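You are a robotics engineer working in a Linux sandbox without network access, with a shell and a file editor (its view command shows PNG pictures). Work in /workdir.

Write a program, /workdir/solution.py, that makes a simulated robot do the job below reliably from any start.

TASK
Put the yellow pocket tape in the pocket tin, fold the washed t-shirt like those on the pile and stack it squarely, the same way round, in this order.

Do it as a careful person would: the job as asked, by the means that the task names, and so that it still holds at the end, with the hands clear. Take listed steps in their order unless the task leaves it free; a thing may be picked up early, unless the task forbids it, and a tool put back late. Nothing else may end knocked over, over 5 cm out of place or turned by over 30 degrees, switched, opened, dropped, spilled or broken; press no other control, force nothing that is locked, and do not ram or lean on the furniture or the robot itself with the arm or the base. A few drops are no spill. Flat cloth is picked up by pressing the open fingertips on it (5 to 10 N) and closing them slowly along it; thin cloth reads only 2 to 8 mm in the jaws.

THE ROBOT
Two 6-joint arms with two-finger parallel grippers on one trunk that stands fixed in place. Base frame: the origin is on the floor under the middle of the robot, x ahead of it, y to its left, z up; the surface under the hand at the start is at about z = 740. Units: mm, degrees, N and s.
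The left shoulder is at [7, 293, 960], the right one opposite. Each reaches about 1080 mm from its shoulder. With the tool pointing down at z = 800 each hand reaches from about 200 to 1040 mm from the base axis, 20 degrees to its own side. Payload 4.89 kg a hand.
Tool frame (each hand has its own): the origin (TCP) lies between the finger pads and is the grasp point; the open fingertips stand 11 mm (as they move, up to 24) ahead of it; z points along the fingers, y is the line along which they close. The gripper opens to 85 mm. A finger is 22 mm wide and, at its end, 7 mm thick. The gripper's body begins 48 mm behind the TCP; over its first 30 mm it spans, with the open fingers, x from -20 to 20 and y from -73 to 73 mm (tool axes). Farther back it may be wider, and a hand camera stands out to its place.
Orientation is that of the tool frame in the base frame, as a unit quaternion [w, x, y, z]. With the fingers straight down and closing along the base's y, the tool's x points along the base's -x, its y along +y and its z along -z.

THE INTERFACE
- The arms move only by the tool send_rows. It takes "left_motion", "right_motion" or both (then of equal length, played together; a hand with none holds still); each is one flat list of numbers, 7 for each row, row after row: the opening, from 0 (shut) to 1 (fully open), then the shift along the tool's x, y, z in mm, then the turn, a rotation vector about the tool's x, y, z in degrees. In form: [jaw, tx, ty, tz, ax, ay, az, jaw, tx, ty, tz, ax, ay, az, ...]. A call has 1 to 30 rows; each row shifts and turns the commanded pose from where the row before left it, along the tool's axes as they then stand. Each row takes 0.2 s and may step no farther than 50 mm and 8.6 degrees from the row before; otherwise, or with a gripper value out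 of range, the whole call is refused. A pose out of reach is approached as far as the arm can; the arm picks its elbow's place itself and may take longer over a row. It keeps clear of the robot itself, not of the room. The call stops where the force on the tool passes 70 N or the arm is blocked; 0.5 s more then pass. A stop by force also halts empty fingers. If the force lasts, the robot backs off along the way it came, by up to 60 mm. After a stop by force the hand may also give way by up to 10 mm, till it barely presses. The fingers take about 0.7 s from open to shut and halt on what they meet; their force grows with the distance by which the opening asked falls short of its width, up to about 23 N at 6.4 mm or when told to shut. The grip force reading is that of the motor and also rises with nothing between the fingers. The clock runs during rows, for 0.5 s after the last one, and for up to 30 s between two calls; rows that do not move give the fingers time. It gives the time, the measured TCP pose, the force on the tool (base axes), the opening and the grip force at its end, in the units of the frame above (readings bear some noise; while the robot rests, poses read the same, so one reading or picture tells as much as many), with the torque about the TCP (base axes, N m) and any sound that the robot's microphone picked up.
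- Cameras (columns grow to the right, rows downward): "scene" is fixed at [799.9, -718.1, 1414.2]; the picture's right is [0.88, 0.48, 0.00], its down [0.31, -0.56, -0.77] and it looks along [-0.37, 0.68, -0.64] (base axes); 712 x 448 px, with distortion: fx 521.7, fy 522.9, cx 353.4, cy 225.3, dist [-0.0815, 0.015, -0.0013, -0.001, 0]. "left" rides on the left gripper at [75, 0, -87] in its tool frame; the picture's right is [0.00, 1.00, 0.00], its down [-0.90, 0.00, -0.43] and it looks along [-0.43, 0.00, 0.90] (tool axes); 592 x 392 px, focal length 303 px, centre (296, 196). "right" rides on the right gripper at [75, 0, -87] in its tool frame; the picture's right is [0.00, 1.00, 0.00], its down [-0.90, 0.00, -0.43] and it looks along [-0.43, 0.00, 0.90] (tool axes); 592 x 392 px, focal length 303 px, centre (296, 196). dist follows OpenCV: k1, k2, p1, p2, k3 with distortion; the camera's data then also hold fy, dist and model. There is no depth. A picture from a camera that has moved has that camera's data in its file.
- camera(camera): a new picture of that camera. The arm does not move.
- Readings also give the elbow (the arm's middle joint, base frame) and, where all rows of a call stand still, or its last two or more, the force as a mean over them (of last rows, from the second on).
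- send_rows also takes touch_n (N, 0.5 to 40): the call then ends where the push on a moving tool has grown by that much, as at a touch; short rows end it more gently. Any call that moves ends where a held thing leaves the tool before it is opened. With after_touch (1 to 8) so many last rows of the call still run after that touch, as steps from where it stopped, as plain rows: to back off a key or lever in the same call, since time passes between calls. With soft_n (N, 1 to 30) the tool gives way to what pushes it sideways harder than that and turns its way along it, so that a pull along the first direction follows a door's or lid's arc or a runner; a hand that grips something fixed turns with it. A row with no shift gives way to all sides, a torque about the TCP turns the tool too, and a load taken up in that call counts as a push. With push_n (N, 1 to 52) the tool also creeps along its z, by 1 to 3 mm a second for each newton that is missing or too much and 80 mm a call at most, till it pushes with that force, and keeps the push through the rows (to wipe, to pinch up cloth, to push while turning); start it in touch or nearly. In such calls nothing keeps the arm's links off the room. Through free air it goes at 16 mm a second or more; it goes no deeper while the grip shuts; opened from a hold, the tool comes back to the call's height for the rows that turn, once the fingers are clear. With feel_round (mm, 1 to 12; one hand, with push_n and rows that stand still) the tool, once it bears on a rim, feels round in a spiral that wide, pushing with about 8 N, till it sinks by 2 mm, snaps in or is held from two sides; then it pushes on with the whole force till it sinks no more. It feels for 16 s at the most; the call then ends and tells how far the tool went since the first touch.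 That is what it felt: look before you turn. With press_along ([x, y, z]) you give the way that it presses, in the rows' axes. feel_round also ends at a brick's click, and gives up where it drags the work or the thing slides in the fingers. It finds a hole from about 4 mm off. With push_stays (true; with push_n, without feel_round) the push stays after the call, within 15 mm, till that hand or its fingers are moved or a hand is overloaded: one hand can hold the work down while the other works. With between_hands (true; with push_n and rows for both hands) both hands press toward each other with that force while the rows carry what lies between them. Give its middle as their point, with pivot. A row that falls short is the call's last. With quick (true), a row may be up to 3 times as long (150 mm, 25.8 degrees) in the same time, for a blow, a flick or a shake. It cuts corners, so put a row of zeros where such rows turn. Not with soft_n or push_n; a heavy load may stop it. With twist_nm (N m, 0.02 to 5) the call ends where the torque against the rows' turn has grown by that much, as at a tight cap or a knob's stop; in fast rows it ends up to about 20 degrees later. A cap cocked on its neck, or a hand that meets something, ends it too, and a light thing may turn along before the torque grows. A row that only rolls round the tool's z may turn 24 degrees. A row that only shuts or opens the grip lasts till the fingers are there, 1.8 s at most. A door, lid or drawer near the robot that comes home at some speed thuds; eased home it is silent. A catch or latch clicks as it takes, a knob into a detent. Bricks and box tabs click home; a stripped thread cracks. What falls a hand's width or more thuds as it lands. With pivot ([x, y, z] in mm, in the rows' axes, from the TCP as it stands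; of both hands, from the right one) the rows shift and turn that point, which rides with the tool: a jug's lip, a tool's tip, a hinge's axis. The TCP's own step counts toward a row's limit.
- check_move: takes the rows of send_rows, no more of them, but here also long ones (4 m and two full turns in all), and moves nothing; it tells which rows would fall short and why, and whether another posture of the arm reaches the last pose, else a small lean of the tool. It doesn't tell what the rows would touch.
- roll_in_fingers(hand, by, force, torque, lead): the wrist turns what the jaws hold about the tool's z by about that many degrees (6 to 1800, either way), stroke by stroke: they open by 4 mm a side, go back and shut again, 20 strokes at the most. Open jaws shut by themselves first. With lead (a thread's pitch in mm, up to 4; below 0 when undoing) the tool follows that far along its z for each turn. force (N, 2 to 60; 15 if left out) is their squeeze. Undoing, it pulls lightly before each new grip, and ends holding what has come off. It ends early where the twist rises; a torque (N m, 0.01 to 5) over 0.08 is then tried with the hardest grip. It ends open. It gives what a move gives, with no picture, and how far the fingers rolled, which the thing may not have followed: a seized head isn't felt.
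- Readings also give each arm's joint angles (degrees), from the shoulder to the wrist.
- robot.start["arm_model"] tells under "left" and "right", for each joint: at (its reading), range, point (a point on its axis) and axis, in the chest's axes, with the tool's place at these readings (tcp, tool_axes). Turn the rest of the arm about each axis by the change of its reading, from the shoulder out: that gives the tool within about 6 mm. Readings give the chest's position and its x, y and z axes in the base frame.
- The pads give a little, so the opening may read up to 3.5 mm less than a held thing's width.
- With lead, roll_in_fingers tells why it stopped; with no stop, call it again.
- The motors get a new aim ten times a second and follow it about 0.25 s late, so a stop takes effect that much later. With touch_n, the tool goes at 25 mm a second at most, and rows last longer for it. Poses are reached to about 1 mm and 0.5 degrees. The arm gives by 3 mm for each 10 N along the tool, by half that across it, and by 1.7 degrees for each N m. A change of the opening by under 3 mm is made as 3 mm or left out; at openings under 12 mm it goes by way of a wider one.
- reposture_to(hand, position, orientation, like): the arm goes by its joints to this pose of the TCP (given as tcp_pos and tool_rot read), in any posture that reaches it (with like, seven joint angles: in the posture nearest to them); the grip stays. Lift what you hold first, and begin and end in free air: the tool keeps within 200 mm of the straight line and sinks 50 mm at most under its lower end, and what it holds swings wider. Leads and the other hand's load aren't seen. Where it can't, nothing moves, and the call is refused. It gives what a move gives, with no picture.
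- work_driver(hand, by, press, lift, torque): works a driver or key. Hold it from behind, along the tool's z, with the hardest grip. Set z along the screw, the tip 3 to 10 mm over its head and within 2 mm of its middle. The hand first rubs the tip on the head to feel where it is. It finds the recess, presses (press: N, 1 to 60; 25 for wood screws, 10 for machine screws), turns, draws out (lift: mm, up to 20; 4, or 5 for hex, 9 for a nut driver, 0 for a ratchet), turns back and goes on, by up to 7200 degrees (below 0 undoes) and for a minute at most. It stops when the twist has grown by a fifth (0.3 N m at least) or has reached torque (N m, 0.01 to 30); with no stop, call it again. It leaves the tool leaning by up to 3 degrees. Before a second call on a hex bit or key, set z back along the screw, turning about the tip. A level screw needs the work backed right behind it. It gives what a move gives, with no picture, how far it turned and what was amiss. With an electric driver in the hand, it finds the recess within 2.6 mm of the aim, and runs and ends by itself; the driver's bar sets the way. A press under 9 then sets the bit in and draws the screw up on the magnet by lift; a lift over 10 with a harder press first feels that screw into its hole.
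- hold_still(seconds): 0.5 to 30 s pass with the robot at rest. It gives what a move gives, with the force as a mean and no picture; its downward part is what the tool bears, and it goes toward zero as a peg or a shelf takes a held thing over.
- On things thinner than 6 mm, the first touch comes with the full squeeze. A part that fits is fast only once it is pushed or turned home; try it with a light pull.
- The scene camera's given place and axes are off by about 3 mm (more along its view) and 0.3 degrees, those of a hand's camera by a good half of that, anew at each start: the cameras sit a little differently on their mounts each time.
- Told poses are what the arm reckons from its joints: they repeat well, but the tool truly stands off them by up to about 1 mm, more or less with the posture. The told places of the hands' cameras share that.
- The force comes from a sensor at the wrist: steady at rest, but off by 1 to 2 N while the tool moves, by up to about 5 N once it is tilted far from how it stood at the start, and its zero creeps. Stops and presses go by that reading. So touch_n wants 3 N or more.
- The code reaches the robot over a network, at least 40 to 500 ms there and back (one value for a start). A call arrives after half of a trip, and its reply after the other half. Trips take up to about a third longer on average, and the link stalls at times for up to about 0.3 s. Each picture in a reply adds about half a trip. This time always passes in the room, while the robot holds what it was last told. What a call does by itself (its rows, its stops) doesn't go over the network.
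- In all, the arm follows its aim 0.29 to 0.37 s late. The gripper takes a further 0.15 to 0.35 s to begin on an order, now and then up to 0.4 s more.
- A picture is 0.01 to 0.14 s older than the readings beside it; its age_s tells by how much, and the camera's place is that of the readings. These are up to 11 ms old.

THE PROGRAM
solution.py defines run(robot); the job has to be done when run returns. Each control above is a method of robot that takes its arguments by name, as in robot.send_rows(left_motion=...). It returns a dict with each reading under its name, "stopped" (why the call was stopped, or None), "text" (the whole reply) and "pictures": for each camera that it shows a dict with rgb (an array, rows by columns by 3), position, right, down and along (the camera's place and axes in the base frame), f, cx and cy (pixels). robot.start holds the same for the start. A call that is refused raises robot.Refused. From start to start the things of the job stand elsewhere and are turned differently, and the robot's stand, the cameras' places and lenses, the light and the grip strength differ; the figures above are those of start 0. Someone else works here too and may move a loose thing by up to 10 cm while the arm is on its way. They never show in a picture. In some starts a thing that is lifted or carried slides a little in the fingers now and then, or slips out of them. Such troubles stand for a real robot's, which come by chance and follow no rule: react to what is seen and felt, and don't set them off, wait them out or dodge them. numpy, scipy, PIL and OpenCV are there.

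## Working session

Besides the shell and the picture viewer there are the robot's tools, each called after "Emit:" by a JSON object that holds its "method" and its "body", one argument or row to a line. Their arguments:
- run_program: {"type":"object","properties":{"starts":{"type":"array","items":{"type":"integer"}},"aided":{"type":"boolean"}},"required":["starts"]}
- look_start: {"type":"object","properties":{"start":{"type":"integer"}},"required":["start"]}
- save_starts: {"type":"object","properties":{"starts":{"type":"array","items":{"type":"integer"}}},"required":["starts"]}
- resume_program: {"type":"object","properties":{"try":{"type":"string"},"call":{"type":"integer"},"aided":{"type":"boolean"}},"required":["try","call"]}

Start 0 reads:
time: 0.0
left_tcp_pos: [646.0, 29.4, 976.0]
left_tool_rot: [0.0, 0.0, 1.0, 0.001]
left_force: [0.0, 0.0, 0.0]
left_torque: [0.0, 0.0, 0.0]
left_grip_width: 85.1
left_finger_force: 0.0
left_joint angles: [22.8, 30.4, 0.0, 75.6, 106.0, 90.1, 22.8]
left_elbow: [255.9, 330.0, 1327.1]
right_tcp_pos: [547.8, -503.0, 996.1]
right_tool_rot: [0.0, 0.0, 1.0, 0.0]
right_force: [0.0, 0.0, 0.0]
right_torque: [0.0, 0.0, 0.0]
right_grip_width: 85.1
right_finger_force: 0.2
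right_joint angles: [-25.4, 1.7, 0.0, 110.3, 112.0, 90.0, -25.4]
right_elbow: [75.1, -419.0, 1385.0]
chest position: [0.1, 0.1, 960.0]
chest axes: [[1.0, 0.0004, 0.0], [-0.0004, 1.0, 0.0], [0.0, 0.0, 1.0]]
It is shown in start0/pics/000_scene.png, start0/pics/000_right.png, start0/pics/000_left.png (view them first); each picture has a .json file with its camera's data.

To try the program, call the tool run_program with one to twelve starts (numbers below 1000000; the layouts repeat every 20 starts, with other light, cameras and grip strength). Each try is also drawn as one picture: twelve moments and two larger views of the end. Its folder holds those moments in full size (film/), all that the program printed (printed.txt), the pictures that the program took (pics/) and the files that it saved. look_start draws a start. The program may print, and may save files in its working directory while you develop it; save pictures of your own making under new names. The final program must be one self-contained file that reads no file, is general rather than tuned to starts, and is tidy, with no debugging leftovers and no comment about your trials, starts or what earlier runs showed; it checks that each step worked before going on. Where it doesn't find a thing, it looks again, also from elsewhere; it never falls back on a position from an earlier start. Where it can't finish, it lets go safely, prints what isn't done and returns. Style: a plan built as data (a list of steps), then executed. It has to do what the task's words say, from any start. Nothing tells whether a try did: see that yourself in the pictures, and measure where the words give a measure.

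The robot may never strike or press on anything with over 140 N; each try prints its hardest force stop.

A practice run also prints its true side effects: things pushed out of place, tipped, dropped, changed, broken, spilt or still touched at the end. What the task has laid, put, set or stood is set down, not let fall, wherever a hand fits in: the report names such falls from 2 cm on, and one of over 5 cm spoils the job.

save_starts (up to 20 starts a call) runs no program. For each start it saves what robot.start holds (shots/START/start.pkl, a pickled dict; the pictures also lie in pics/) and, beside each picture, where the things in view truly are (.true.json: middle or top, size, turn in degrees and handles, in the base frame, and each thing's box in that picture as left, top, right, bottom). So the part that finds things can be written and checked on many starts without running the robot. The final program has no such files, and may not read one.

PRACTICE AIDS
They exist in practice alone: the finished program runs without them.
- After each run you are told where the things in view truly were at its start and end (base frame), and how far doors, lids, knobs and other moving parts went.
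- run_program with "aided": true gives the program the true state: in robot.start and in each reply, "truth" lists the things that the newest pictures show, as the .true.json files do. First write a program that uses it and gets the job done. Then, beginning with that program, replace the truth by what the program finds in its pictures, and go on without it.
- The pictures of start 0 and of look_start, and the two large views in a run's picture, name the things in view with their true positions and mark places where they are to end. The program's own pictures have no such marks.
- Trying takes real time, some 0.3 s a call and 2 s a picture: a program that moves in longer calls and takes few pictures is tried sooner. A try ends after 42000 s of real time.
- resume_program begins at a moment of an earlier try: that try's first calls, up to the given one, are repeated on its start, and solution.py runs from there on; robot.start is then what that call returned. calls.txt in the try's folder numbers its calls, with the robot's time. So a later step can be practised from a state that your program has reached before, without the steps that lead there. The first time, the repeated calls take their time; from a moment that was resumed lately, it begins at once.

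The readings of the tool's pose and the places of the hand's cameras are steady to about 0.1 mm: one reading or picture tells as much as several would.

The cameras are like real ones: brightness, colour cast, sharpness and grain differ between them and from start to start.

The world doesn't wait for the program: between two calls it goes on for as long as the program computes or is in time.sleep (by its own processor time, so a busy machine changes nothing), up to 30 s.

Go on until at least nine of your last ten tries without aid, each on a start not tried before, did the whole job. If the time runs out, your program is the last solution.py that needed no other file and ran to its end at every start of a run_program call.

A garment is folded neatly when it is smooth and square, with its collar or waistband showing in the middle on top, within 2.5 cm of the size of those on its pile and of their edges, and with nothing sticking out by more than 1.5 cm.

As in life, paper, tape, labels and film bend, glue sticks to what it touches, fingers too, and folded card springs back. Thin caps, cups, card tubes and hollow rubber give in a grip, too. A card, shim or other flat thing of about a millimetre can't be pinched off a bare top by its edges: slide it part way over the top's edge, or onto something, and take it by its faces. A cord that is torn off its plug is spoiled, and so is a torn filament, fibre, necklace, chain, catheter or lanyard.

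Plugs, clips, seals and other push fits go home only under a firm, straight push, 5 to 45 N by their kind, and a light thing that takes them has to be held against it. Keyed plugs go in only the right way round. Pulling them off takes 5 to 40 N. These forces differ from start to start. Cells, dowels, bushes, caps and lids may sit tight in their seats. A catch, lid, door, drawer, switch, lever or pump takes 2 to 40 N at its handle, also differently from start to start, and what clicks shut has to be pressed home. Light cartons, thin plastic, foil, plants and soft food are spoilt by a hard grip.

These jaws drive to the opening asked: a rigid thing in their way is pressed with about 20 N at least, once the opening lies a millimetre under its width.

```bash
cd /workdir; ls -laR . | head -50; cat start0/pics/*.json; nproc; free -g; python3 -c "import cv2, scipy, numpy; print(cv2.__version__, scipy.__version__, numpy.__version__)"; pip list 2>/dev/null
```

```text
.:
total 16
drwxr-xr-x  4 agent agent 4096 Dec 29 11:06 .
drwxr-xr-x 22 root  root  4096 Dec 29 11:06 ..
drwxr-xr-x  2 agent agent 4096 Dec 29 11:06 pics
drwxr-xr-x  3 agent agent 4096 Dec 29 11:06 start0

./pics:
total 8
drwxr-xr-x 2 agent agent 4096 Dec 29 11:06 .
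drwxr-xr-x 4 agent agent 4096 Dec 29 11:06 ..

./start0:
total 12
drwxr-xr-x 3 agent agent 4096 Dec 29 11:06 .
drwxr-xr-x 4 agent agent 4096 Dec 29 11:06 ..
drwxr-xr-x 2 agent agent 4096 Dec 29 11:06 pics

./start0/pics:
total 1100
drwxr-xr-x 2 agent agent   4096 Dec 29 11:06 .
drwxr-xr-x 3 agent agent   4096 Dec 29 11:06 ..
-rw-r--r-- 1 agent agent    190 Jan  1  1970 000_left.json
-rw-r--r-- 1 agent agent 284423 Jan  1  1970 000_left.png
-rw-r--r-- 1 agent agent    194 Jan  1  1970 000_right.json
-rw-r--r-- 1 agent agent 310443 Jan  1  1970 000_right.png
-rw-r--r-- 1 agent agent    274 Jan  1  1970 000_scene.json
-rw-r--r-- 1 agent agent 507262 Jan  1  1970 000_scene.png
{"position": [570.2, 29.3, 1063.3], "right": [-0.0014, 1.0, 0.0015], "down": [0.903, 0.0007, 0.4298], "along": [0.4298, 0.0019, -0.903], "f": 303.4, "cx": 296.0, "cy": 196.0, "age_s": 0.128}{"position": [471.4, -503.1, 1083.2], "right": [-0.0011, 1.0, 0.0004], "down": [0.9025, 0.0007, 0.4307], "along": [0.4307, 0.0008, -0.9025], "f": 303.4, "cx": 296.0, "cy": 196.0, "age_s": 0.117}{"position": [799.9, -718.1, 1414.2], "right": [0.8772, 0.4801, 0.0], "down": [0.3062, -0.5595, -0.7702], "along": [-0.3698, 0.6756, -0.6378], "f": 521.7, "cx": 353.4, "cy": 225.3, "fy": 522.9, "dist": [-0.0815, 0.015, -0.0013, -0.001, 0], "model": "radial", "age_s": 0.111}2
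               total        used        free      shared  buff/cache   available
Mem:               3           0           3           0           0           3
Swap:              0           0           0
4.12.0 1.16.1 2.3.5
```

View /workdir/start0/pics/000_scene.png

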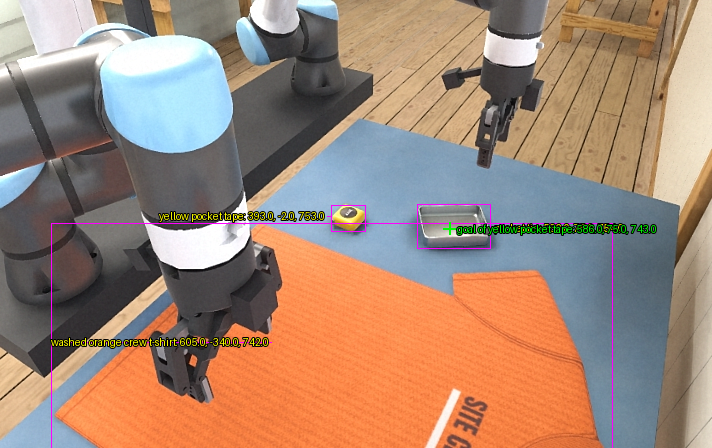

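View /workdir/start0/pics/000_right.png

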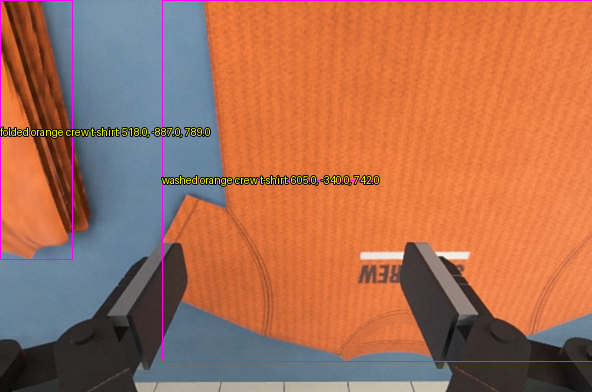

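View /workdir/start0/pics/000_left.png

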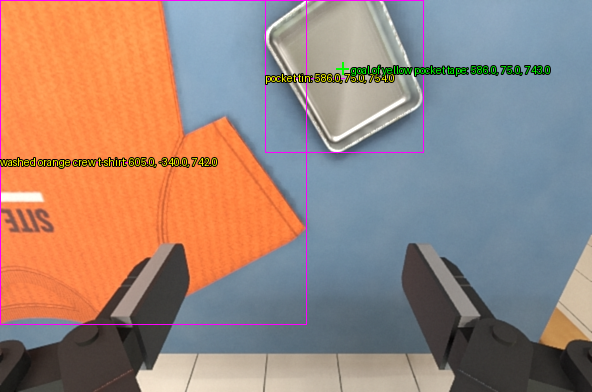

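Emit:
{"method": "save_starts", "body": {
  "starts": [0,1,2,3,4,5,6,7,8,9,10,11,12,13,14,15,16,17,18,19]
}}

```text
shots/0: start.pkl, pics/000_scene.true.json, pics/000_right.true.json, pics/000_left.true.json
shots/1: start.pkl, pics/000_scene.true.json, pics/000_right.true.json, pics/000_left.true.json
shots/2: start.pkl, pics/000_scene.true.json, pics/000_right.true.json, pics/000_left.true.json
shots/3: start.pkl, pics/000_scene.true.json, pics/000_right.true.json, pics/000_left.true.json
shots/4: start.pkl, pics/000_scene.true.json, pics/000_right.true.json, pics/000_left.true.json
shots/5: start.pkl, pics/000_scene.true.json, pics/000_right.true.json, pics/000_left.true.json
shots/6: start.pkl, pics/000_scene.true.json, pics/000_right.true.json, pics/000_left.true.json
shots/7: start.pkl, pics/000_scene.true.json, pics/000_right.true.json, pics/000_left.true.json
shots/8: start.pkl, pics/000_scene.true.json, pics/000_right.true.json, pics/000_left.true.json
shots/9: start.pkl, pics/000_scene.true.json, pics/000_right.true.json, pics/000_left.true.json
shots/10: start.pkl, pics/000_scene.true.json, pics/000_right.true.json, pics/000_left.true.json
shots/11: start.pkl, pics/000_scene.true.json, pics/000_right.true.json, pics/000_left.true.json
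shots/12: start.pkl, pics/000_scene.true.json, pics/000_right.true.json, pics/000_left.true.json
shots/13: start.pkl, pics/000_scene.true.json, pics/000_right.true.json, pics/000_left.true.json
shots/14: start.pkl, pics/000_scene.true.json, pics/000_right.true.json, pics/000_left.true.json
shots/15: start.pkl, pics/000_scene.true.json, pics/000_right.true.json, pics/000_left.true.json
shots/16: start.pkl, pics/000_scene.true.json, pics/000_right.true.json, pics/000_left.true.json
shots/17: start.pkl, pics/000_scene.true.json, pics/000_right.true.json, pics/000_left.true.json
shots/18: start.pkl, pics/000_scene.true.json, pics/000_right.true.json, pics/000_left.true.json
shots/19: start.pkl, pics/000_scene.true.json, pics/000_right.true.json, pics/000_left.true.json
```

```bash
cd /workdir; ls shots/0 shots/0/pics; cat shots/0/pics/*.true.json; echo; python3 -c "
import pickle
d=pickle.load(open('shots/0/start.pkl','rb'))
for k,v in d.items():
    if k=='pictures':
        for c,p in v.items(): print(c,{kk:(vv if kk!='rgb' else vv.shape) for kk,vv in p.items()})
    else: print(k,repr(v))
"
mkdir -p dev; cat > dev/mont.py <<'E'
import cv2,sys,numpy as np
def mont(files,cols,w,out,labels=None):
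    ims=[]
    for i,f in enumerate(files):
        im=cv2.imread(f) if isinstance(f,str) else f
        h=int(im.shape[0]*w/im.shape[1]); im=cv2.resize(im,(w,h),interpolation=cv2.INTER_AREA)
        if labels: cv2.putText(im,str(labels[i]),(5,20),0,0.6,(0,0,255),2)
        ims.append(im)
    H=max(i.shape[0] for i in ims)
    ims=[cv2.copyMakeBorder(i,0,H-i.shape[0],0,0,0) for i in ims]
    while len(ims)%cols: ims.append(np.zeros_like(ims[0]))
    cv2.imwrite(out,np.vstack([np.hstack(ims[i:i+cols]) for i in range(0,len(ims),cols)]))
if __name__=='__main__':
    mont(sys.argv[4:],int(sys.argv[2]),int(sys.argv[3]),sys.argv[1],[f.split('/')[-1][:-4] for f in sys.argv[4:]])
E
python3 -c "
import sys; sys.path.insert(0,'dev')
from mont import mont
mont([f'shots/{i}/pics/000_scene.png' for i in range(20)],4,480,'dev/m_scene.png',list(range(20)))
mont([f'shots/{i}/pics/000_right.png' for i in range(20)],5,380,'dev/m_right.png',list(range(20)))
mont([f'shots/{i}/pics/000_left.png' for i in range(20)],5,380,'dev/m_left.png',list(range(20)))
"
```

```text
shots/0:
pics
start.pkl

shots/0/pics:
000_left.json
000_left.png
000_left.true.json
000_right.json
000_right.png
000_right.true.json
000_scene.json
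000_scene.png
000_scene.true.json
{"time_s": 0.0, "things": [{"name": "yellow pocket tape", "centre": [393.0, -2.0, 753.0], "size": [52.0, 52.0, 26.0], "yaw": -92.0, "tilt": 0, "foot_top_z": [740.0, 766.0]}, {"name": "pocket tin", "top": [586.0, 75.0, 743.0], "size": [90.0, 120.0], "yaw": -58.0}, {"name": "washed orange crew t-shirt", "centre": [605.0, -340.0, 742.0], "corners": [[238.0, -91.0, 742.0], [238.0, -589.0, 742.0], [778.0, -712.0, 742.0], [778.0, 32.0, 742.0]], "top_z": 747.0, "own_corners": [[238.0, -91.0, 742.0], [238.0, -589.0, 742.0], [788.0, -702.0, 741.0], [787.0, 22.0, 741.0]], "lies_open": 1.0, "neck": [919.0, -340.0, 742.0], "box": [0, 0, 306, 324]}, {"name": "pocket tin", "centre": [586.0, 75.0, 754.0], "size": [130.0, 100.0, 28.0], "yaw": 32.0, "tilt": 0, "foot_top_z": [740.0, 768.0], "box": [265, 0, 423, 152]}, {"name": "folded orange crew t-shirt", "centre": [518.0, -887.0, 789.0], "size": [286.0, 372.0, 20.0], "yaw": -93.0, "tilt": 0, "foot_top_z": [779.0, 799.0]}]}{"time_s": 0.0, "things": [{"name": "yellow pocket tape", "centre": [393.0, -2.0, 753.0], "size": [52.0, 52.0, 26.0], "yaw": -92.0, "tilt": 0, "foot_top_z": [740.0, 766.0]}, {"name": "pocket tin", "top": [586.0, 75.0, 743.0], "size": [90.0, 120.0], "yaw": -58.0}, {"name": "washed orange crew t-shirt", "centre": [605.0, -340.0, 742.0], "corners": [[238.0, -91.0, 742.0], [238.0, -589.0, 742.0], [778.0, -712.0, 742.0], [778.0, 32.0, 742.0]], "top_z": 747.0, "own_corners": [[238.0, -91.0, 742.0], [238.0, -589.0, 742.0], [788.0, -702.0, 741.0], [787.0, 22.0, 741.0]], "lies_open": 1.0, "neck": [919.0, -340.0, 742.0], "box": [162, 0, 592, 361]}, {"name": "pocket tin", "centre": [586.0, 75.0, 754.0], "size": [130.0, 100.0, 28.0], "yaw": 32.0, "tilt": 0, "foot_top_z": [740.0, 768.0]}, {"name":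 "folded orange crew t-shirt", "centre": [518.0, -887.0, 789.0], "size": [286.0, 372.0, 20.0], "yaw": -93.0, "tilt": 0, "foot_top_z": [779.0, 799.0], "box": [0, 0, 72, 259]}]}{"time_s": 0.0, "things": [{"name": "yellow pocket tape", "centre": [393.0, -2.0, 753.0], "size": [52.0, 52.0, 26.0], "yaw": -92.0, "tilt": 0, "foot_top_z": [740.0, 766.0], "box": [331, 205, 365, 231]}, {"name": "pocket tin", "top": [586.0, 75.0, 743.0], "size": [90.0, 120.0], "yaw": -58.0}, {"name": "washed orange crew t-shirt", "centre": [605.0, -340.0, 742.0], "corners": [[238.0, -91.0, 742.0], [238.0, -589.0, 742.0], [778.0, -712.0, 742.0], [778.0, 32.0, 742.0]], "top_z": 747.0, "own_corners": [[238.0, -91.0, 742.0], [238.0, -589.0, 742.0], [788.0, -702.0, 741.0], [787.0, 22.0, 741.0]], "lies_open": 1.0, "neck": [919.0, -340.0, 742.0], "box": [51, 223, 612, 458]}, {"name": "pocket tin", "centre": [586.0, 75.0, 754.0], "size": [130.0, 100.0, 28.0], "yaw": 32.0, "tilt": 0, "foot_top_z": [740.0, 768.0], "box": [417, 204, 490, 248]}, {"name": "folded orange crew t-shirt", "centre": [518.0, -887.0, 789.0], "size": [286.0, 372.0, 20.0], "yaw": -93.0, "tilt": 0, "foot_top_z": [779.0, 799.0]}]}
stopped None
text 'time: 0.0\nleft_tcp_pos: [646.0, 29.4, 976.0]\nleft_tool_rot: [0.0, 0.0, 1.0, 0.001]\nleft_force: [0.0, 0.0, 0.0]\nleft_torque: [0.0, 0.0, 0.0]\nleft_grip_width: 85.1\nleft_finger_force: 0.0\nleft_joint angles: [22.8, 30.4, 0.0, 75.6, 106.0, 90.1, 22.8]\nleft_elbow: [255.9, 330.0, 1327.1]\nright_tcp_pos: [547.8, -503.0, 996.1]\nright_tool_rot: [0.0, 0.0, 1.0, 0.0]\nright_force: [0.0, 0.0, 0.0]\nright_torque: [0.0, 0.0, 0.0]\nright_grip_width: 85.1\nright_finger_force: 0.2\nright_joint angles: [-25.4, 1.7, 0.0, 110.3, 112.0, 90.0, -25.4]\nright_elbow: [75.1, -419.0, 1385.0]\nchest position: [0.1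, 0.1, 960.0]\nchest axes: [[1.0, 0.0004, 0.0], [-0.0004, 1.0, 0.0], [0.0, 0.0, 1.0]]'
time 0.0
left_tcp_pos [646.0, 29.4, 976.0]
left_tool_rot [0.0, 0.0, 1.0, 0.001]
left_force [0.0, 0.0, 0.0]
left_torque [0.0, 0.0, 0.0]
left_grip_width 85.1
left_finger_force 0.0
left_joint angles [22.8, 30.4, 0.0, 75.6, 106.0, 90.1, 22.8]
left_elbow [255.9, 330.0, 1327.1]
right_tcp_pos [547.8, -503.0, 996.1]
right_tool_rot [0.0, 0.0, 1.0, 0.0]
right_force [0.0, 0.0, 0.0]
right_torque [0.0, 0.0, 0.0]
right_grip_width 85.1
right_finger_force 0.2
right_joint angles [-25.4, 1.7, 0.0, 110.3, 112.0, 90.0, -25.4]
right_elbow [75.1, -419.0, 1385.0]
chest position [0.1, 0.1, 960.0]
chest axes [[1.0, 0.0004, 0.0], [-0.0004, 1.0, 0.0], [0.0, 0.0, 1.0]]
scene {'position': array([ 799.9, -718.1, 1414.2]), 'right': array([0.8772, 0.4801, 0.    ]), 'down': array([ 0.3062, -0.5595, -0.7702]), 'along': array([-0.3698,  0.6756, -0.6378]), 'f': 521.7, 'cx': 353.4, 'cy': 225.3, 'fy': 522.9, 'dist': array([-0.0815,  0.015 , -0.0013, -0.001 ,  0.    ]), 'model': 'radial', 'age_s': 0.111, 'rgb': (448, 712, 3)}
right {'position': array([ 471.4, -503.1, 1083.2]), 'right': array([-1.1e-03,  1.0e+00,  4.0e-04]), 'down': array([9.025e-01, 7.000e-04, 4.307e-01]), 'along': array([ 4.307e-01,  8.000e-04, -9.025e-01]), 'f': 303.4, 'cx': 296.0, 'cy': 196.0, 'age_s': 0.117, 'rgb': (392, 592, 3)}
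left {'position': array([ 570.2,   29.3, 1063.3]), 'right': array([-0.0014,  1.    ,  0.0015]), 'down': array([9.030e-01, 7.000e-04, 4.298e-01]), 'along': array([ 0.4298,  0.0019, -0.903 ]), 'f': 303.4, 'cx': 296.0, 'cy': 196.0, 'age_s': 0.128, 'rgb': (392, 592, 3)}
arm_model {'left': {'at': [22.78, 30.41, 0.0, 75.64, 106.02, 90.06, 22.77], 'range': [[-170.0, 170.0], [-95.0, 112.0], [0.0, 0.0], [2.0, 164.0], [-66.0, 273.0], [-170.0, 170.0], [-175.0, 175.0]], 'point': [[60.0, 420.0, 0.0], [6.6, 292.8, 0.0], [6.6, 292.8, 0.0], [255.6, 330.3, 366.5], [603.0, 184.4, 258.1], [553.8, 67.3, 258.1], [646.0, 28.7, 158.1]], 'axis': [[0.0, 0.0, -1.0], [0.3871, 0.922, 0.0], [0.0, 0.0, 0.0], [0.3871, 0.922, 0.0], [-0.3871, -0.922, 0.0], [0.922, -0.3871, -0.0006], [0.0002, -0.0012, 1.0]], 'slides': [False, False, False, False, False, False, False], 'tcp': [646.0, 28.9, 16.0], 'tool_axes': [[-1.0, 0.0001, 0.0002], [0.0001, 1.0, 0.0012], [-0.0002, 0.0012, -1.0]]}, 'right': {'at': [-25.42, 1.72, 0.0, 110.28, 112.02, 89.96, -25.4], 'range': [[-170.0, 170.0], [-95.0, 112.0], [0.0, 0.0], [2.0, 164.0], [-66.0, 273.0], [-170.0, 170.0], [-175.0, 175.0]], 'point': [[60.0, -420.0, 0.0], [119.2, -295.4, 0.0], [119.2, -295.4, 0.0], [74.5, -419.1, 424.8], [402.8, -575.2, 278.0], [457.3, -460.5, 278.0], [547.7, -503.3, 178.0]], 'axis': [[0.0, 0.0, 1.0], [0.4293, 0.9032, 0.0], [0.0, 0.0, 0.0], [0.4293, 0.9032, 0.0], [-0.4293, -0.9032, 0.0], [-0.9032, 0.4293, -0.0005], [0.0007, 0.0004, -1.0]], 'slides': [False, False, False, False, False, False, False], 'tcp': [547.8, -503.3, 36.0], 'tool_axes': [[-1.0, 0.0004, -0.0007], [0.0004, 1.0, 0.0004], [0.0007, 0.0004, -1.0]]}}
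```

View /workdir/dev/m_scene.png

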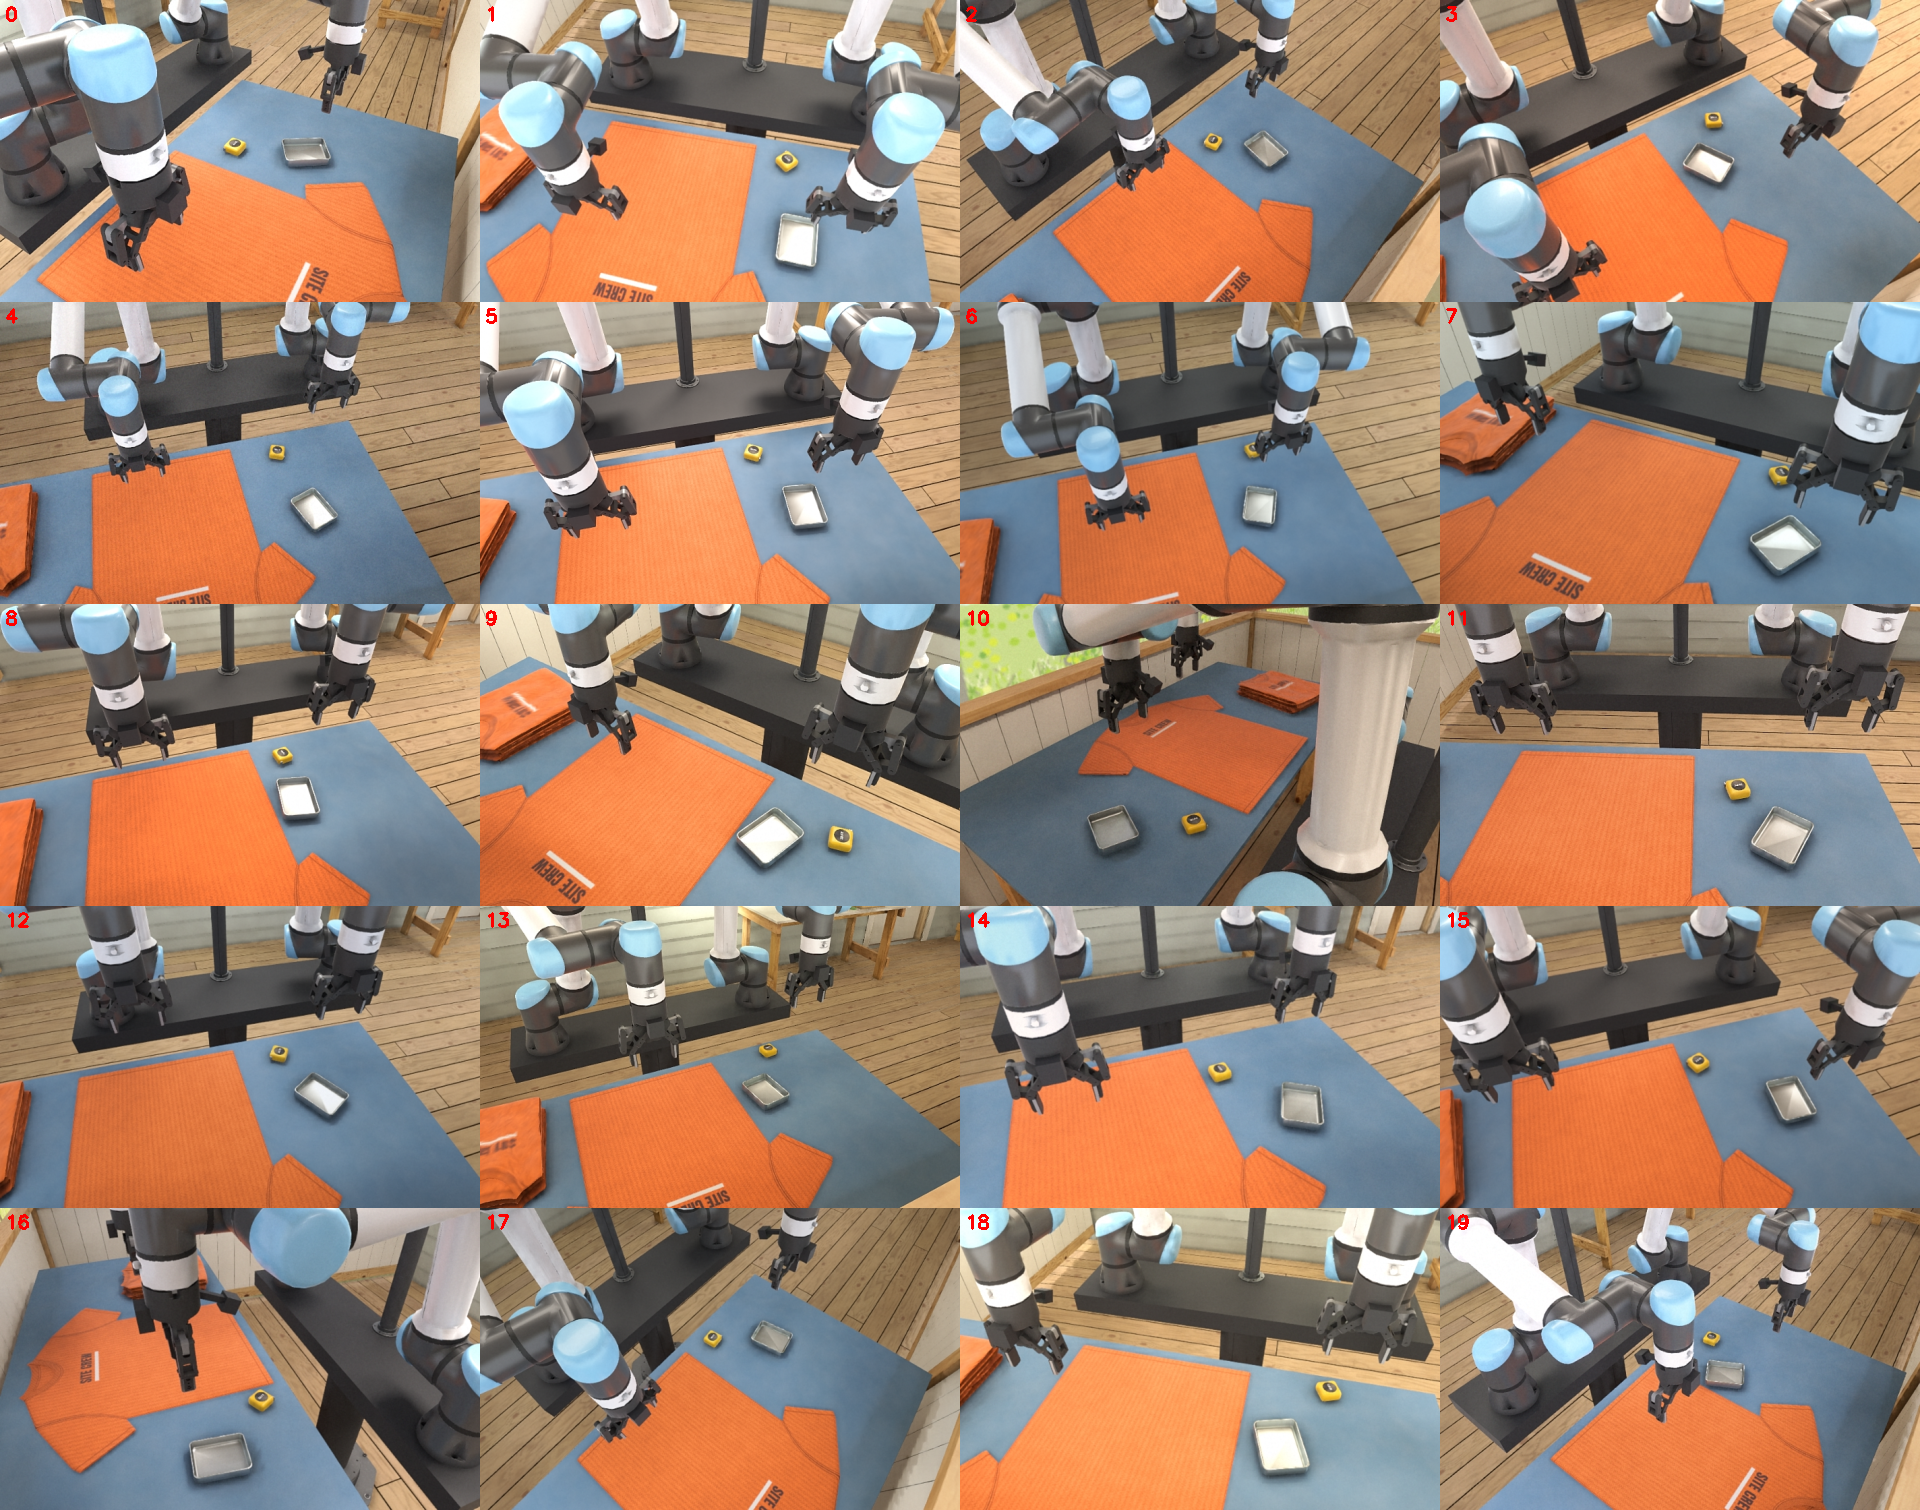

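```bash
cd /workdir; python3 -c "
import json,pickle,numpy as np
for i in range(20):
    d=pickle.load(open(f'shots/{i}/start.pkl','rb'))
    T={}
    for c in ['scene','left','right']:
        for t in json.load(open(f'shots/{i}/pics/000_{c}.true.json'))['things']:
            T[t['name']+('_top' if 'top' in t else '')]=t
    print(i,'L',d['left_tcp_pos'],d['left_tool_rot'],'R',d['right_tcp_pos'],'chest',d['chest position'],d['chest axes'][0], 'cam',d['pictures']['scene']['position'], d['pictures']['left']['f'],d['pictures']['left']['rgb'].shape, 'dist' in d['pictures']['left'])
    for n,t in T.items():
        if 'washed' in n: print('   ',n,t['centre'],t['own_corners'],t['neck'],t['top_z'])
        elif '_top' not in n: print('   ',n,t['centre'],t['size'],t['yaw'])
"
```

```text
0 L [646.0, 29.4, 976.0] [0.0, 0.0, 1.0, 0.001] R [547.8, -503.0, 996.1] chest [0.1, 0.1, 960.0] [1.0, 0.0004, 0.0] cam [ 799.9 -718.1 1414.2] 303.4 (392, 592, 3) False
    yellow pocket tape [393.0, -2.0, 753.0] [52.0, 52.0, 26.0] -92.0
    washed orange crew t-shirt [605.0, -340.0, 742.0] [[238.0, -91.0, 742.0], [238.0, -589.0, 742.0], [788.0, -702.0, 741.0], [787.0, 22.0, 741.0]] [919.0, -340.0, 742.0] 747.0
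    pocket tin [586.0, 75.0, 754.0] [130.0, 100.0, 28.0] 32.0
    folded orange crew t-shirt [518.0, -887.0, 789.0] [286.0, 372.0, 20.0] -93.0
1 L [589.4, 244.9, 998.2] [-0.001, 0.001, 1.0, 0.0] R [654.4, -224.3, 988.0] chest [-0.0, 0.2, 960.1] [1.0, 0.0, 0.0] cam [ 884.6   73.  1566.8] 303.4 (392, 592, 3) False
    yellow pocket tape [288.0, 157.0, 753.0] [52.0, 52.0, 26.0] -133.0
    washed orange crew t-shirt [605.0, -190.0, 742.0] [[238.0, 59.0, 742.0], [238.0, -439.0, 742.0], [787.0, -552.0, 741.0], [787.0, 172.0, 741.0]] [918.0, -190.0, 742.0] 747.0
    pocket tin [535.0, 206.0, 754.0] [130.0, 100.0, 28.0] -1.0
2 L [528.0, 188.9, 1055.8] [0.0, 0.0, 1.0, 0.0] R [504.7, -243.3, 1041.6] chest [-0.0, 0.1, 960.0] [1.0, 0.0, 0.0] cam [ 943.2 -508.3 1836.5] 303.4 (392, 592, 3) False
    yellow pocket tape [413.0, 112.0, 753.0] [52.0, 52.0, 26.0] -76.0
    washed orange crew t-shirt [655.0, -240.0, 742.0] [[288.0, 9.0, 742.0], [288.0, -489.0, 742.0], [837.0, -602.0, 741.0], [837.0, 122.0, 741.0]] [968.0, -240.0, 742.0] 747.0
    pocket tin [571.0, 213.0, 754.0] [130.0, 100.0, 28.0] -8.0
3 L [651.0, 256.3, 995.5] [0.0, 0.0, 1.0, 0.0] R [646.4, -305.3, 980.4] chest [0.1, -0.1, 960.0] [1.0, 0.0004, 0.0] cam [ 876.6 -234.8 1583.2] 303.4 (392, 592, 3) False
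    yellow pocket tape [322.0, 275.0, 753.0] [52.0, 52.0, 26.0] 62.0
    washed orange crew t-shirt [605.0, -190.0, 742.0] [[238.0, 59.0, 742.0], [238.0, -439.0, 742.0], [788.0, -552.0, 741.0], [787.0, 172.0, 741.0]] [919.0, -190.0, 742.0] 747.0
    pocket tin [457.0, 156.0, 754.0] [130.0, 100.0, 28.0] 26.0
4 L [522.2, 204.2, 1072.3] [0.0, -0.001, 1.0, 0.0] R [593.4, -325.1, 1011.1] chest [-0.2, 0.1, 960.1] [1.0, 0.0004, 0.0] cam [1211.3 -226.5 1800.3] 303.4 (392, 592, 3) False
    yellow pocket tape [400.0, 119.0, 753.0] [52.0, 52.0, 26.0] 66.0
    washed orange crew t-shirt [705.0, -290.0, 742.0] [[338.0, -41.0, 742.0], [338.0, -539.0, 742.0], [888.0, -652.0, 741.0], [887.0, 72.0, 741.0]] [1019.0, -290.0, 742.0] 747.0
    pocket tin [659.0, 160.0, 754.0] [130.0, 100.0, 28.0] 17.0
5 L [574.7, 226.6, 997.2] [0.0, -0.001, 1.0, 0.0] R [602.8, -264.9, 975.8] chest [0.1, 0.1, 960.0] [1.0, 0.0, 0.0] cam [ 932.9 -115.4 1488.3] 303.4 (392, 592, 3) False
    yellow pocket tape [292.0, 149.0, 753.0] [52.0, 52.0, 26.0] 56.0
    washed orange crew t-shirt [605.0, -190.0, 742.0] [[238.0, 59.0, 742.0], [238.0, -439.0, 742.0], [787.0, -552.0, 741.0], [787.0, 172.0, 741.0]] [918.0, -190.0, 742.0] 747.0
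    pocket tin [521.0, 225.0, 754.0] [130.0, 100.0, 28.0] -8.0
6 L [580.7, 167.0, 1031.7] [0.0, 0.0, 1.0, 0.0] R [653.3, -268.4, 993.3] chest [-0.1, 0.0, 960.0] [1.0, 0.0, 0.0] cam [1144.3 -198.2 1804.3] 303.4 (392, 592, 3) False
    yellow pocket tape [337.0, 211.0, 753.0] [52.0, 52.0, 26.0] 11.0
    washed orange crew t-shirt [655.0, -240.0, 742.0] [[288.0, 9.0, 742.0], [288.0, -489.0, 742.0], [837.0, -602.0, 741.0], [837.0, 122.0, 741.0]] [968.0, -240.0, 742.0] 747.0
    pocket tin [566.0, 151.0, 754.0] [130.0, 100.0, 28.0] -25.0
7 L [598.1, 273.2, 1005.9] [0.0, 0.0, 1.0, 0.0] R [608.1, -306.2, 1003.0] chest [0.2, -0.0, 960.0] [1.0, 0.0004, 0.0] cam [1016.   202.9 1408.5] 303.4 (392, 592, 3) False
    yellow pocket tape [269.0, 178.0, 753.0] [52.0, 52.0, 26.0] 36.0
    washed orange crew t-shirt [605.0, -190.0, 742.0] [[238.0, 59.0, 742.0], [238.0, -439.0, 742.0], [788.0, -552.0, 741.0], [787.0, 172.0, 741.0]] [919.0, -190.0, 742.0] 747.0
    pocket tin [487.0, 229.0, 754.0] [130.0, 100.0, 28.0] -36.0
8 L [551.9, 95.6, 1016.4] [-0.001, 0.0, 1.0, 0.0] R [551.8, -343.9, 996.5] chest [0.0, 0.2, 960.0] [1.0, 0.0004, 0.0] cam [1020.3 -267.2 1442.7] 303.4 (392, 592, 3) False
    yellow pocket tape [401.0, 55.0, 753.0] [52.0, 52.0, 26.0] 9.0
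    washed orange crew t-shirt [705.0, -290.0, 742.0] [[338.0, -41.0, 742.0], [338.0, -539.0, 742.0], [888.0, -652.0, 741.0], [887.0, 72.0, 741.0]] [1019.0, -290.0, 742.0] 747.0
    pocket tin [571.0, 31.0, 754.0] [130.0, 100.0, 28.0] -11.0
9 L [526.2, 291.8, 1060.1] [0.0, -0.001, 1.0, 0.0] R [631.9, -143.5, 978.7] chest [-0.1, -0.0, 959.9] [1.0, 0.0004, 0.0] cam [ 976.9  355.8 1492.2] 303.4 (392, 592, 3) False
    yellow pocket tape [428.0, 325.0, 753.0] [52.0, 52.0, 26.0] -164.0
    washed orange crew t-shirt [705.0, -140.0, 742.0] [[338.0, 109.0, 742.0], [338.0, -389.0, 742.0], [888.0, -502.0, 741.0], [887.0, 222.0, 741.0]] [1019.0, -140.0, 742.0] 747.0
    pocket tin [513.0, 187.0, 754.0] [130.0, 100.0, 28.0] -17.0
10 L [537.6, 159.2, 1015.3] [-0.001, -0.001, 1.0, 0.0] R [669.5, -255.7, 989.5] chest [-0.1, -0.0, 959.9] [1.0, 0.0, 0.0] cam [  18.7  647.5 1371.4] 303.4 (392, 592, 3) False
    yellow pocket tape [383.0, 127.0, 753.0] [52.0, 52.0, 26.0] -125.0
    washed orange crew t-shirt [655.0, -240.0, 742.0] [[288.0, 9.0, 742.0], [288.0, -489.0, 742.0], [837.0, -602.0, 741.0], [837.0, 122.0, 741.0]] [968.0, -240.0, 742.0] 747.0
    pocket tin [539.0, 259.0, 754.0] [130.0, 100.0, 28.0] -28.0
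11 L [671.8, 287.4, 1069.8] [-0.001, 0.002, 1.0, -0.001] R [617.3, -268.9, 1003.5] chest [0.2, 0.1, 960.1] [1.0, 0.0, 0.0] cam [1153.3   53.1 1407.6] 303.4 (392, 592, 3) False
    yellow pocket tape [518.0, 168.0, 753.0] [52.0, 52.0, 26.0] -75.0
    washed orange crew t-shirt [755.0, -190.0, 742.0] [[388.0, 59.0, 742.0], [388.0, -439.0, 742.0], [937.0, -552.0, 741.0], [937.0, 172.0, 741.0]] [1068.0, -190.0, 742.0] 747.0
    pocket tin [662.0, 255.0, 754.0] [130.0, 100.0, 28.0] -32.0
12 L [543.0, 138.0, 1064.8] [-0.001, 0.0, 1.0, 0.001] R [484.5, -281.4, 1071.4] chest [-0.2, 0.1, 959.9] [1.0, 0.0, 0.0] cam [1004.7 -200.8 1474.6] 303.4 (392, 592, 3) False
    yellow pocket tape [350.0, 97.0, 753.0] [52.0, 52.0, 26.0] -34.0
    washed orange crew t-shirt [655.0, -290.0, 742.0] [[288.0, -41.0, 742.0], [288.0, -539.0, 742.0], [837.0, -652.0, 741.0], [837.0, 72.0, 741.0]] [968.0, -290.0, 742.0] 747.0
    pocket tin [540.0, 158.0, 754.0] [130.0, 100.0, 28.0] 32.0
13 L [570.2, 311.2, 1058.2] [0.0, 0.0, 1.0, 0.0] R [646.3, -159.2, 1050.0] chest [0.1, 0.0, 959.9] [1.0, 0.0, 0.0] cam [1345.  -309.6 1553.8] 303.4 (392, 592, 3) False
    yellow pocket tape [366.0, 325.0, 753.0] [52.0, 52.0, 26.0] 96.0
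    washed orange crew t-shirt [705.0, -140.0, 742.0] [[338.0, 109.0, 742.0], [338.0, -389.0, 742.0], [887.0, -502.0, 741.0], [887.0, 222.0, 741.0]] [1018.0, -140.0, 742.0] 747.0
    pocket tin [565.0, 200.0, 754.0] [130.0, 100.0, 28.0] 9.0
14 L [589.8, 193.2, 979.2] [0.0, -0.001, 1.0, 0.0] R [695.1, -300.9, 975.7] chest [0.0, -0.1, 959.9] [1.0, 0.0004, 0.0] cam [1119.9 -218.7 1376.7] 303.4 (392, 592, 3) False
    yellow pocket tape [480.0, 58.0, 753.0] [52.0, 52.0, 26.0] -176.0
    washed orange crew t-shirt [705.0, -240.0, 742.0] [[338.0, 9.0, 742.0], [338.0, -489.0, 742.0], [888.0, -602.0, 741.0], [887.0, 122.0, 741.0]] [1019.0, -240.0, 742.0] 747.0
    pocket tin [663.0, 204.0, 754.0] [130.0, 100.0, 28.0] -30.0
15 L [686.5, 331.1, 1007.9] [0.0, 0.0, 1.0, 0.0] R [601.0, -254.0, 1069.0] chest [-0.0, 0.1, 960.1] [1.0, 0.0, 0.0] cam [ 987.5  -98.6 1529.8] 303.4 (392, 592, 3) False
    yellow pocket tape [394.0, 154.0, 753.0] [52.0, 52.0, 26.0] -70.0
    washed orange crew t-shirt [655.0, -140.0, 742.0] [[288.0, 109.0, 742.0], [288.0, -389.0, 742.0], [837.0, -502.0, 741.0], [837.0, 222.0, 741.0]] [968.0, -140.0, 742.0] 747.0
    pocket tin [596.0, 351.0, 754.0] [130.0, 100.0, 28.0] -4.0
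16 L [616.5, 277.6, 1060.6] [0.001, 0.0, 1.0, 0.0] R [647.0, -219.6, 1033.1] chest [0.1, -0.1, 960.2] [1.0, 0.0, 0.0] cam [ 663.9  691.5 1405. ] 303.4 (392, 592, 3) False
    yellow pocket tape [402.0, 119.0, 753.0] [52.0, 52.0, 26.0] -151.0
    washed orange crew t-shirt [705.0, -190.0, 742.0] [[338.0, 59.0, 742.0], [338.0, -439.0, 742.0], [887.0, -552.0, 741.0], [887.0, 172.0, 741.0]] [1018.0, -190.0, 742.0] 747.0
    pocket tin [558.0, 258.0, 754.0] [130.0, 100.0, 28.0] -6.0
17 L [546.3, 124.9, 1072.9] [0.0, -0.001, 1.0, 0.0] R [508.9, -398.4, 1027.9] chest [0.1, -0.2, 959.9] [1.0, 0.0004, 0.0] cam [ 771.5 -438.9 1615.5] 303.4 (392, 592, 3) False
    yellow pocket tape [382.0, 9.0, 753.0] [52.0, 52.0, 26.0] 95.0
    washed orange crew t-shirt [705.0, -340.0, 742.0] [[338.0, -91.0, 742.0], [338.0, -589.0, 742.0], [888.0, -702.0, 741.0], [887.0, 22.0, 741.0]] [1019.0, -340.0, 742.0] 747.0
    pocket tin [550.0, 147.0, 754.0] [130.0, 100.0, 28.0] 9.0
18 L [546.6, 241.0, 1031.6] [0.0, 0.0, 1.0, 0.0] R [653.8, -326.3, 975.8] chest [-0.3, 0.0, 960.1] [1.0, 0.0004, 0.0] cam [1071.2   88.8 1439.3] 303.4 (392, 592, 3) False
    yellow pocket tape [368.0, 263.0, 753.0] [52.0, 52.0, 26.0] -159.0
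    washed orange crew t-shirt [705.0, -190.0, 742.0] [[338.0, 59.0, 742.0], [338.0, -439.0, 742.0], [888.0, -552.0, 741.0], [887.0, 172.0, 741.0]] [1019.0, -190.0, 742.0] 747.0
    pocket tin [567.0, 154.0, 754.0] [130.0, 100.0, 28.0] 18.0
19 L [653.1, 173.1, 997.4] [0.0, 0.001, 1.0, 0.0] R [603.3, -306.6, 1046.9] chest [-0.0, -0.1, 959.9] [1.0, 0.0, 0.0] cam [ 924.3 -726.3 1701.7] 303.4 (392, 592, 3) False
    yellow pocket tape [384.0, 220.0, 753.0] [52.0, 52.0, 26.0] 7.0
    washed orange crew t-shirt [655.0, -240.0, 742.0] [[288.0, 9.0, 742.0], [288.0, -489.0, 742.0], [837.0, -602.0, 741.0], [837.0, 122.0, 741.0]] [968.0, -240.0, 742.0] 747.0
    pocket tin [524.0, 89.0, 754.0] [130.0, 100.0, 28.0] 27.0
```

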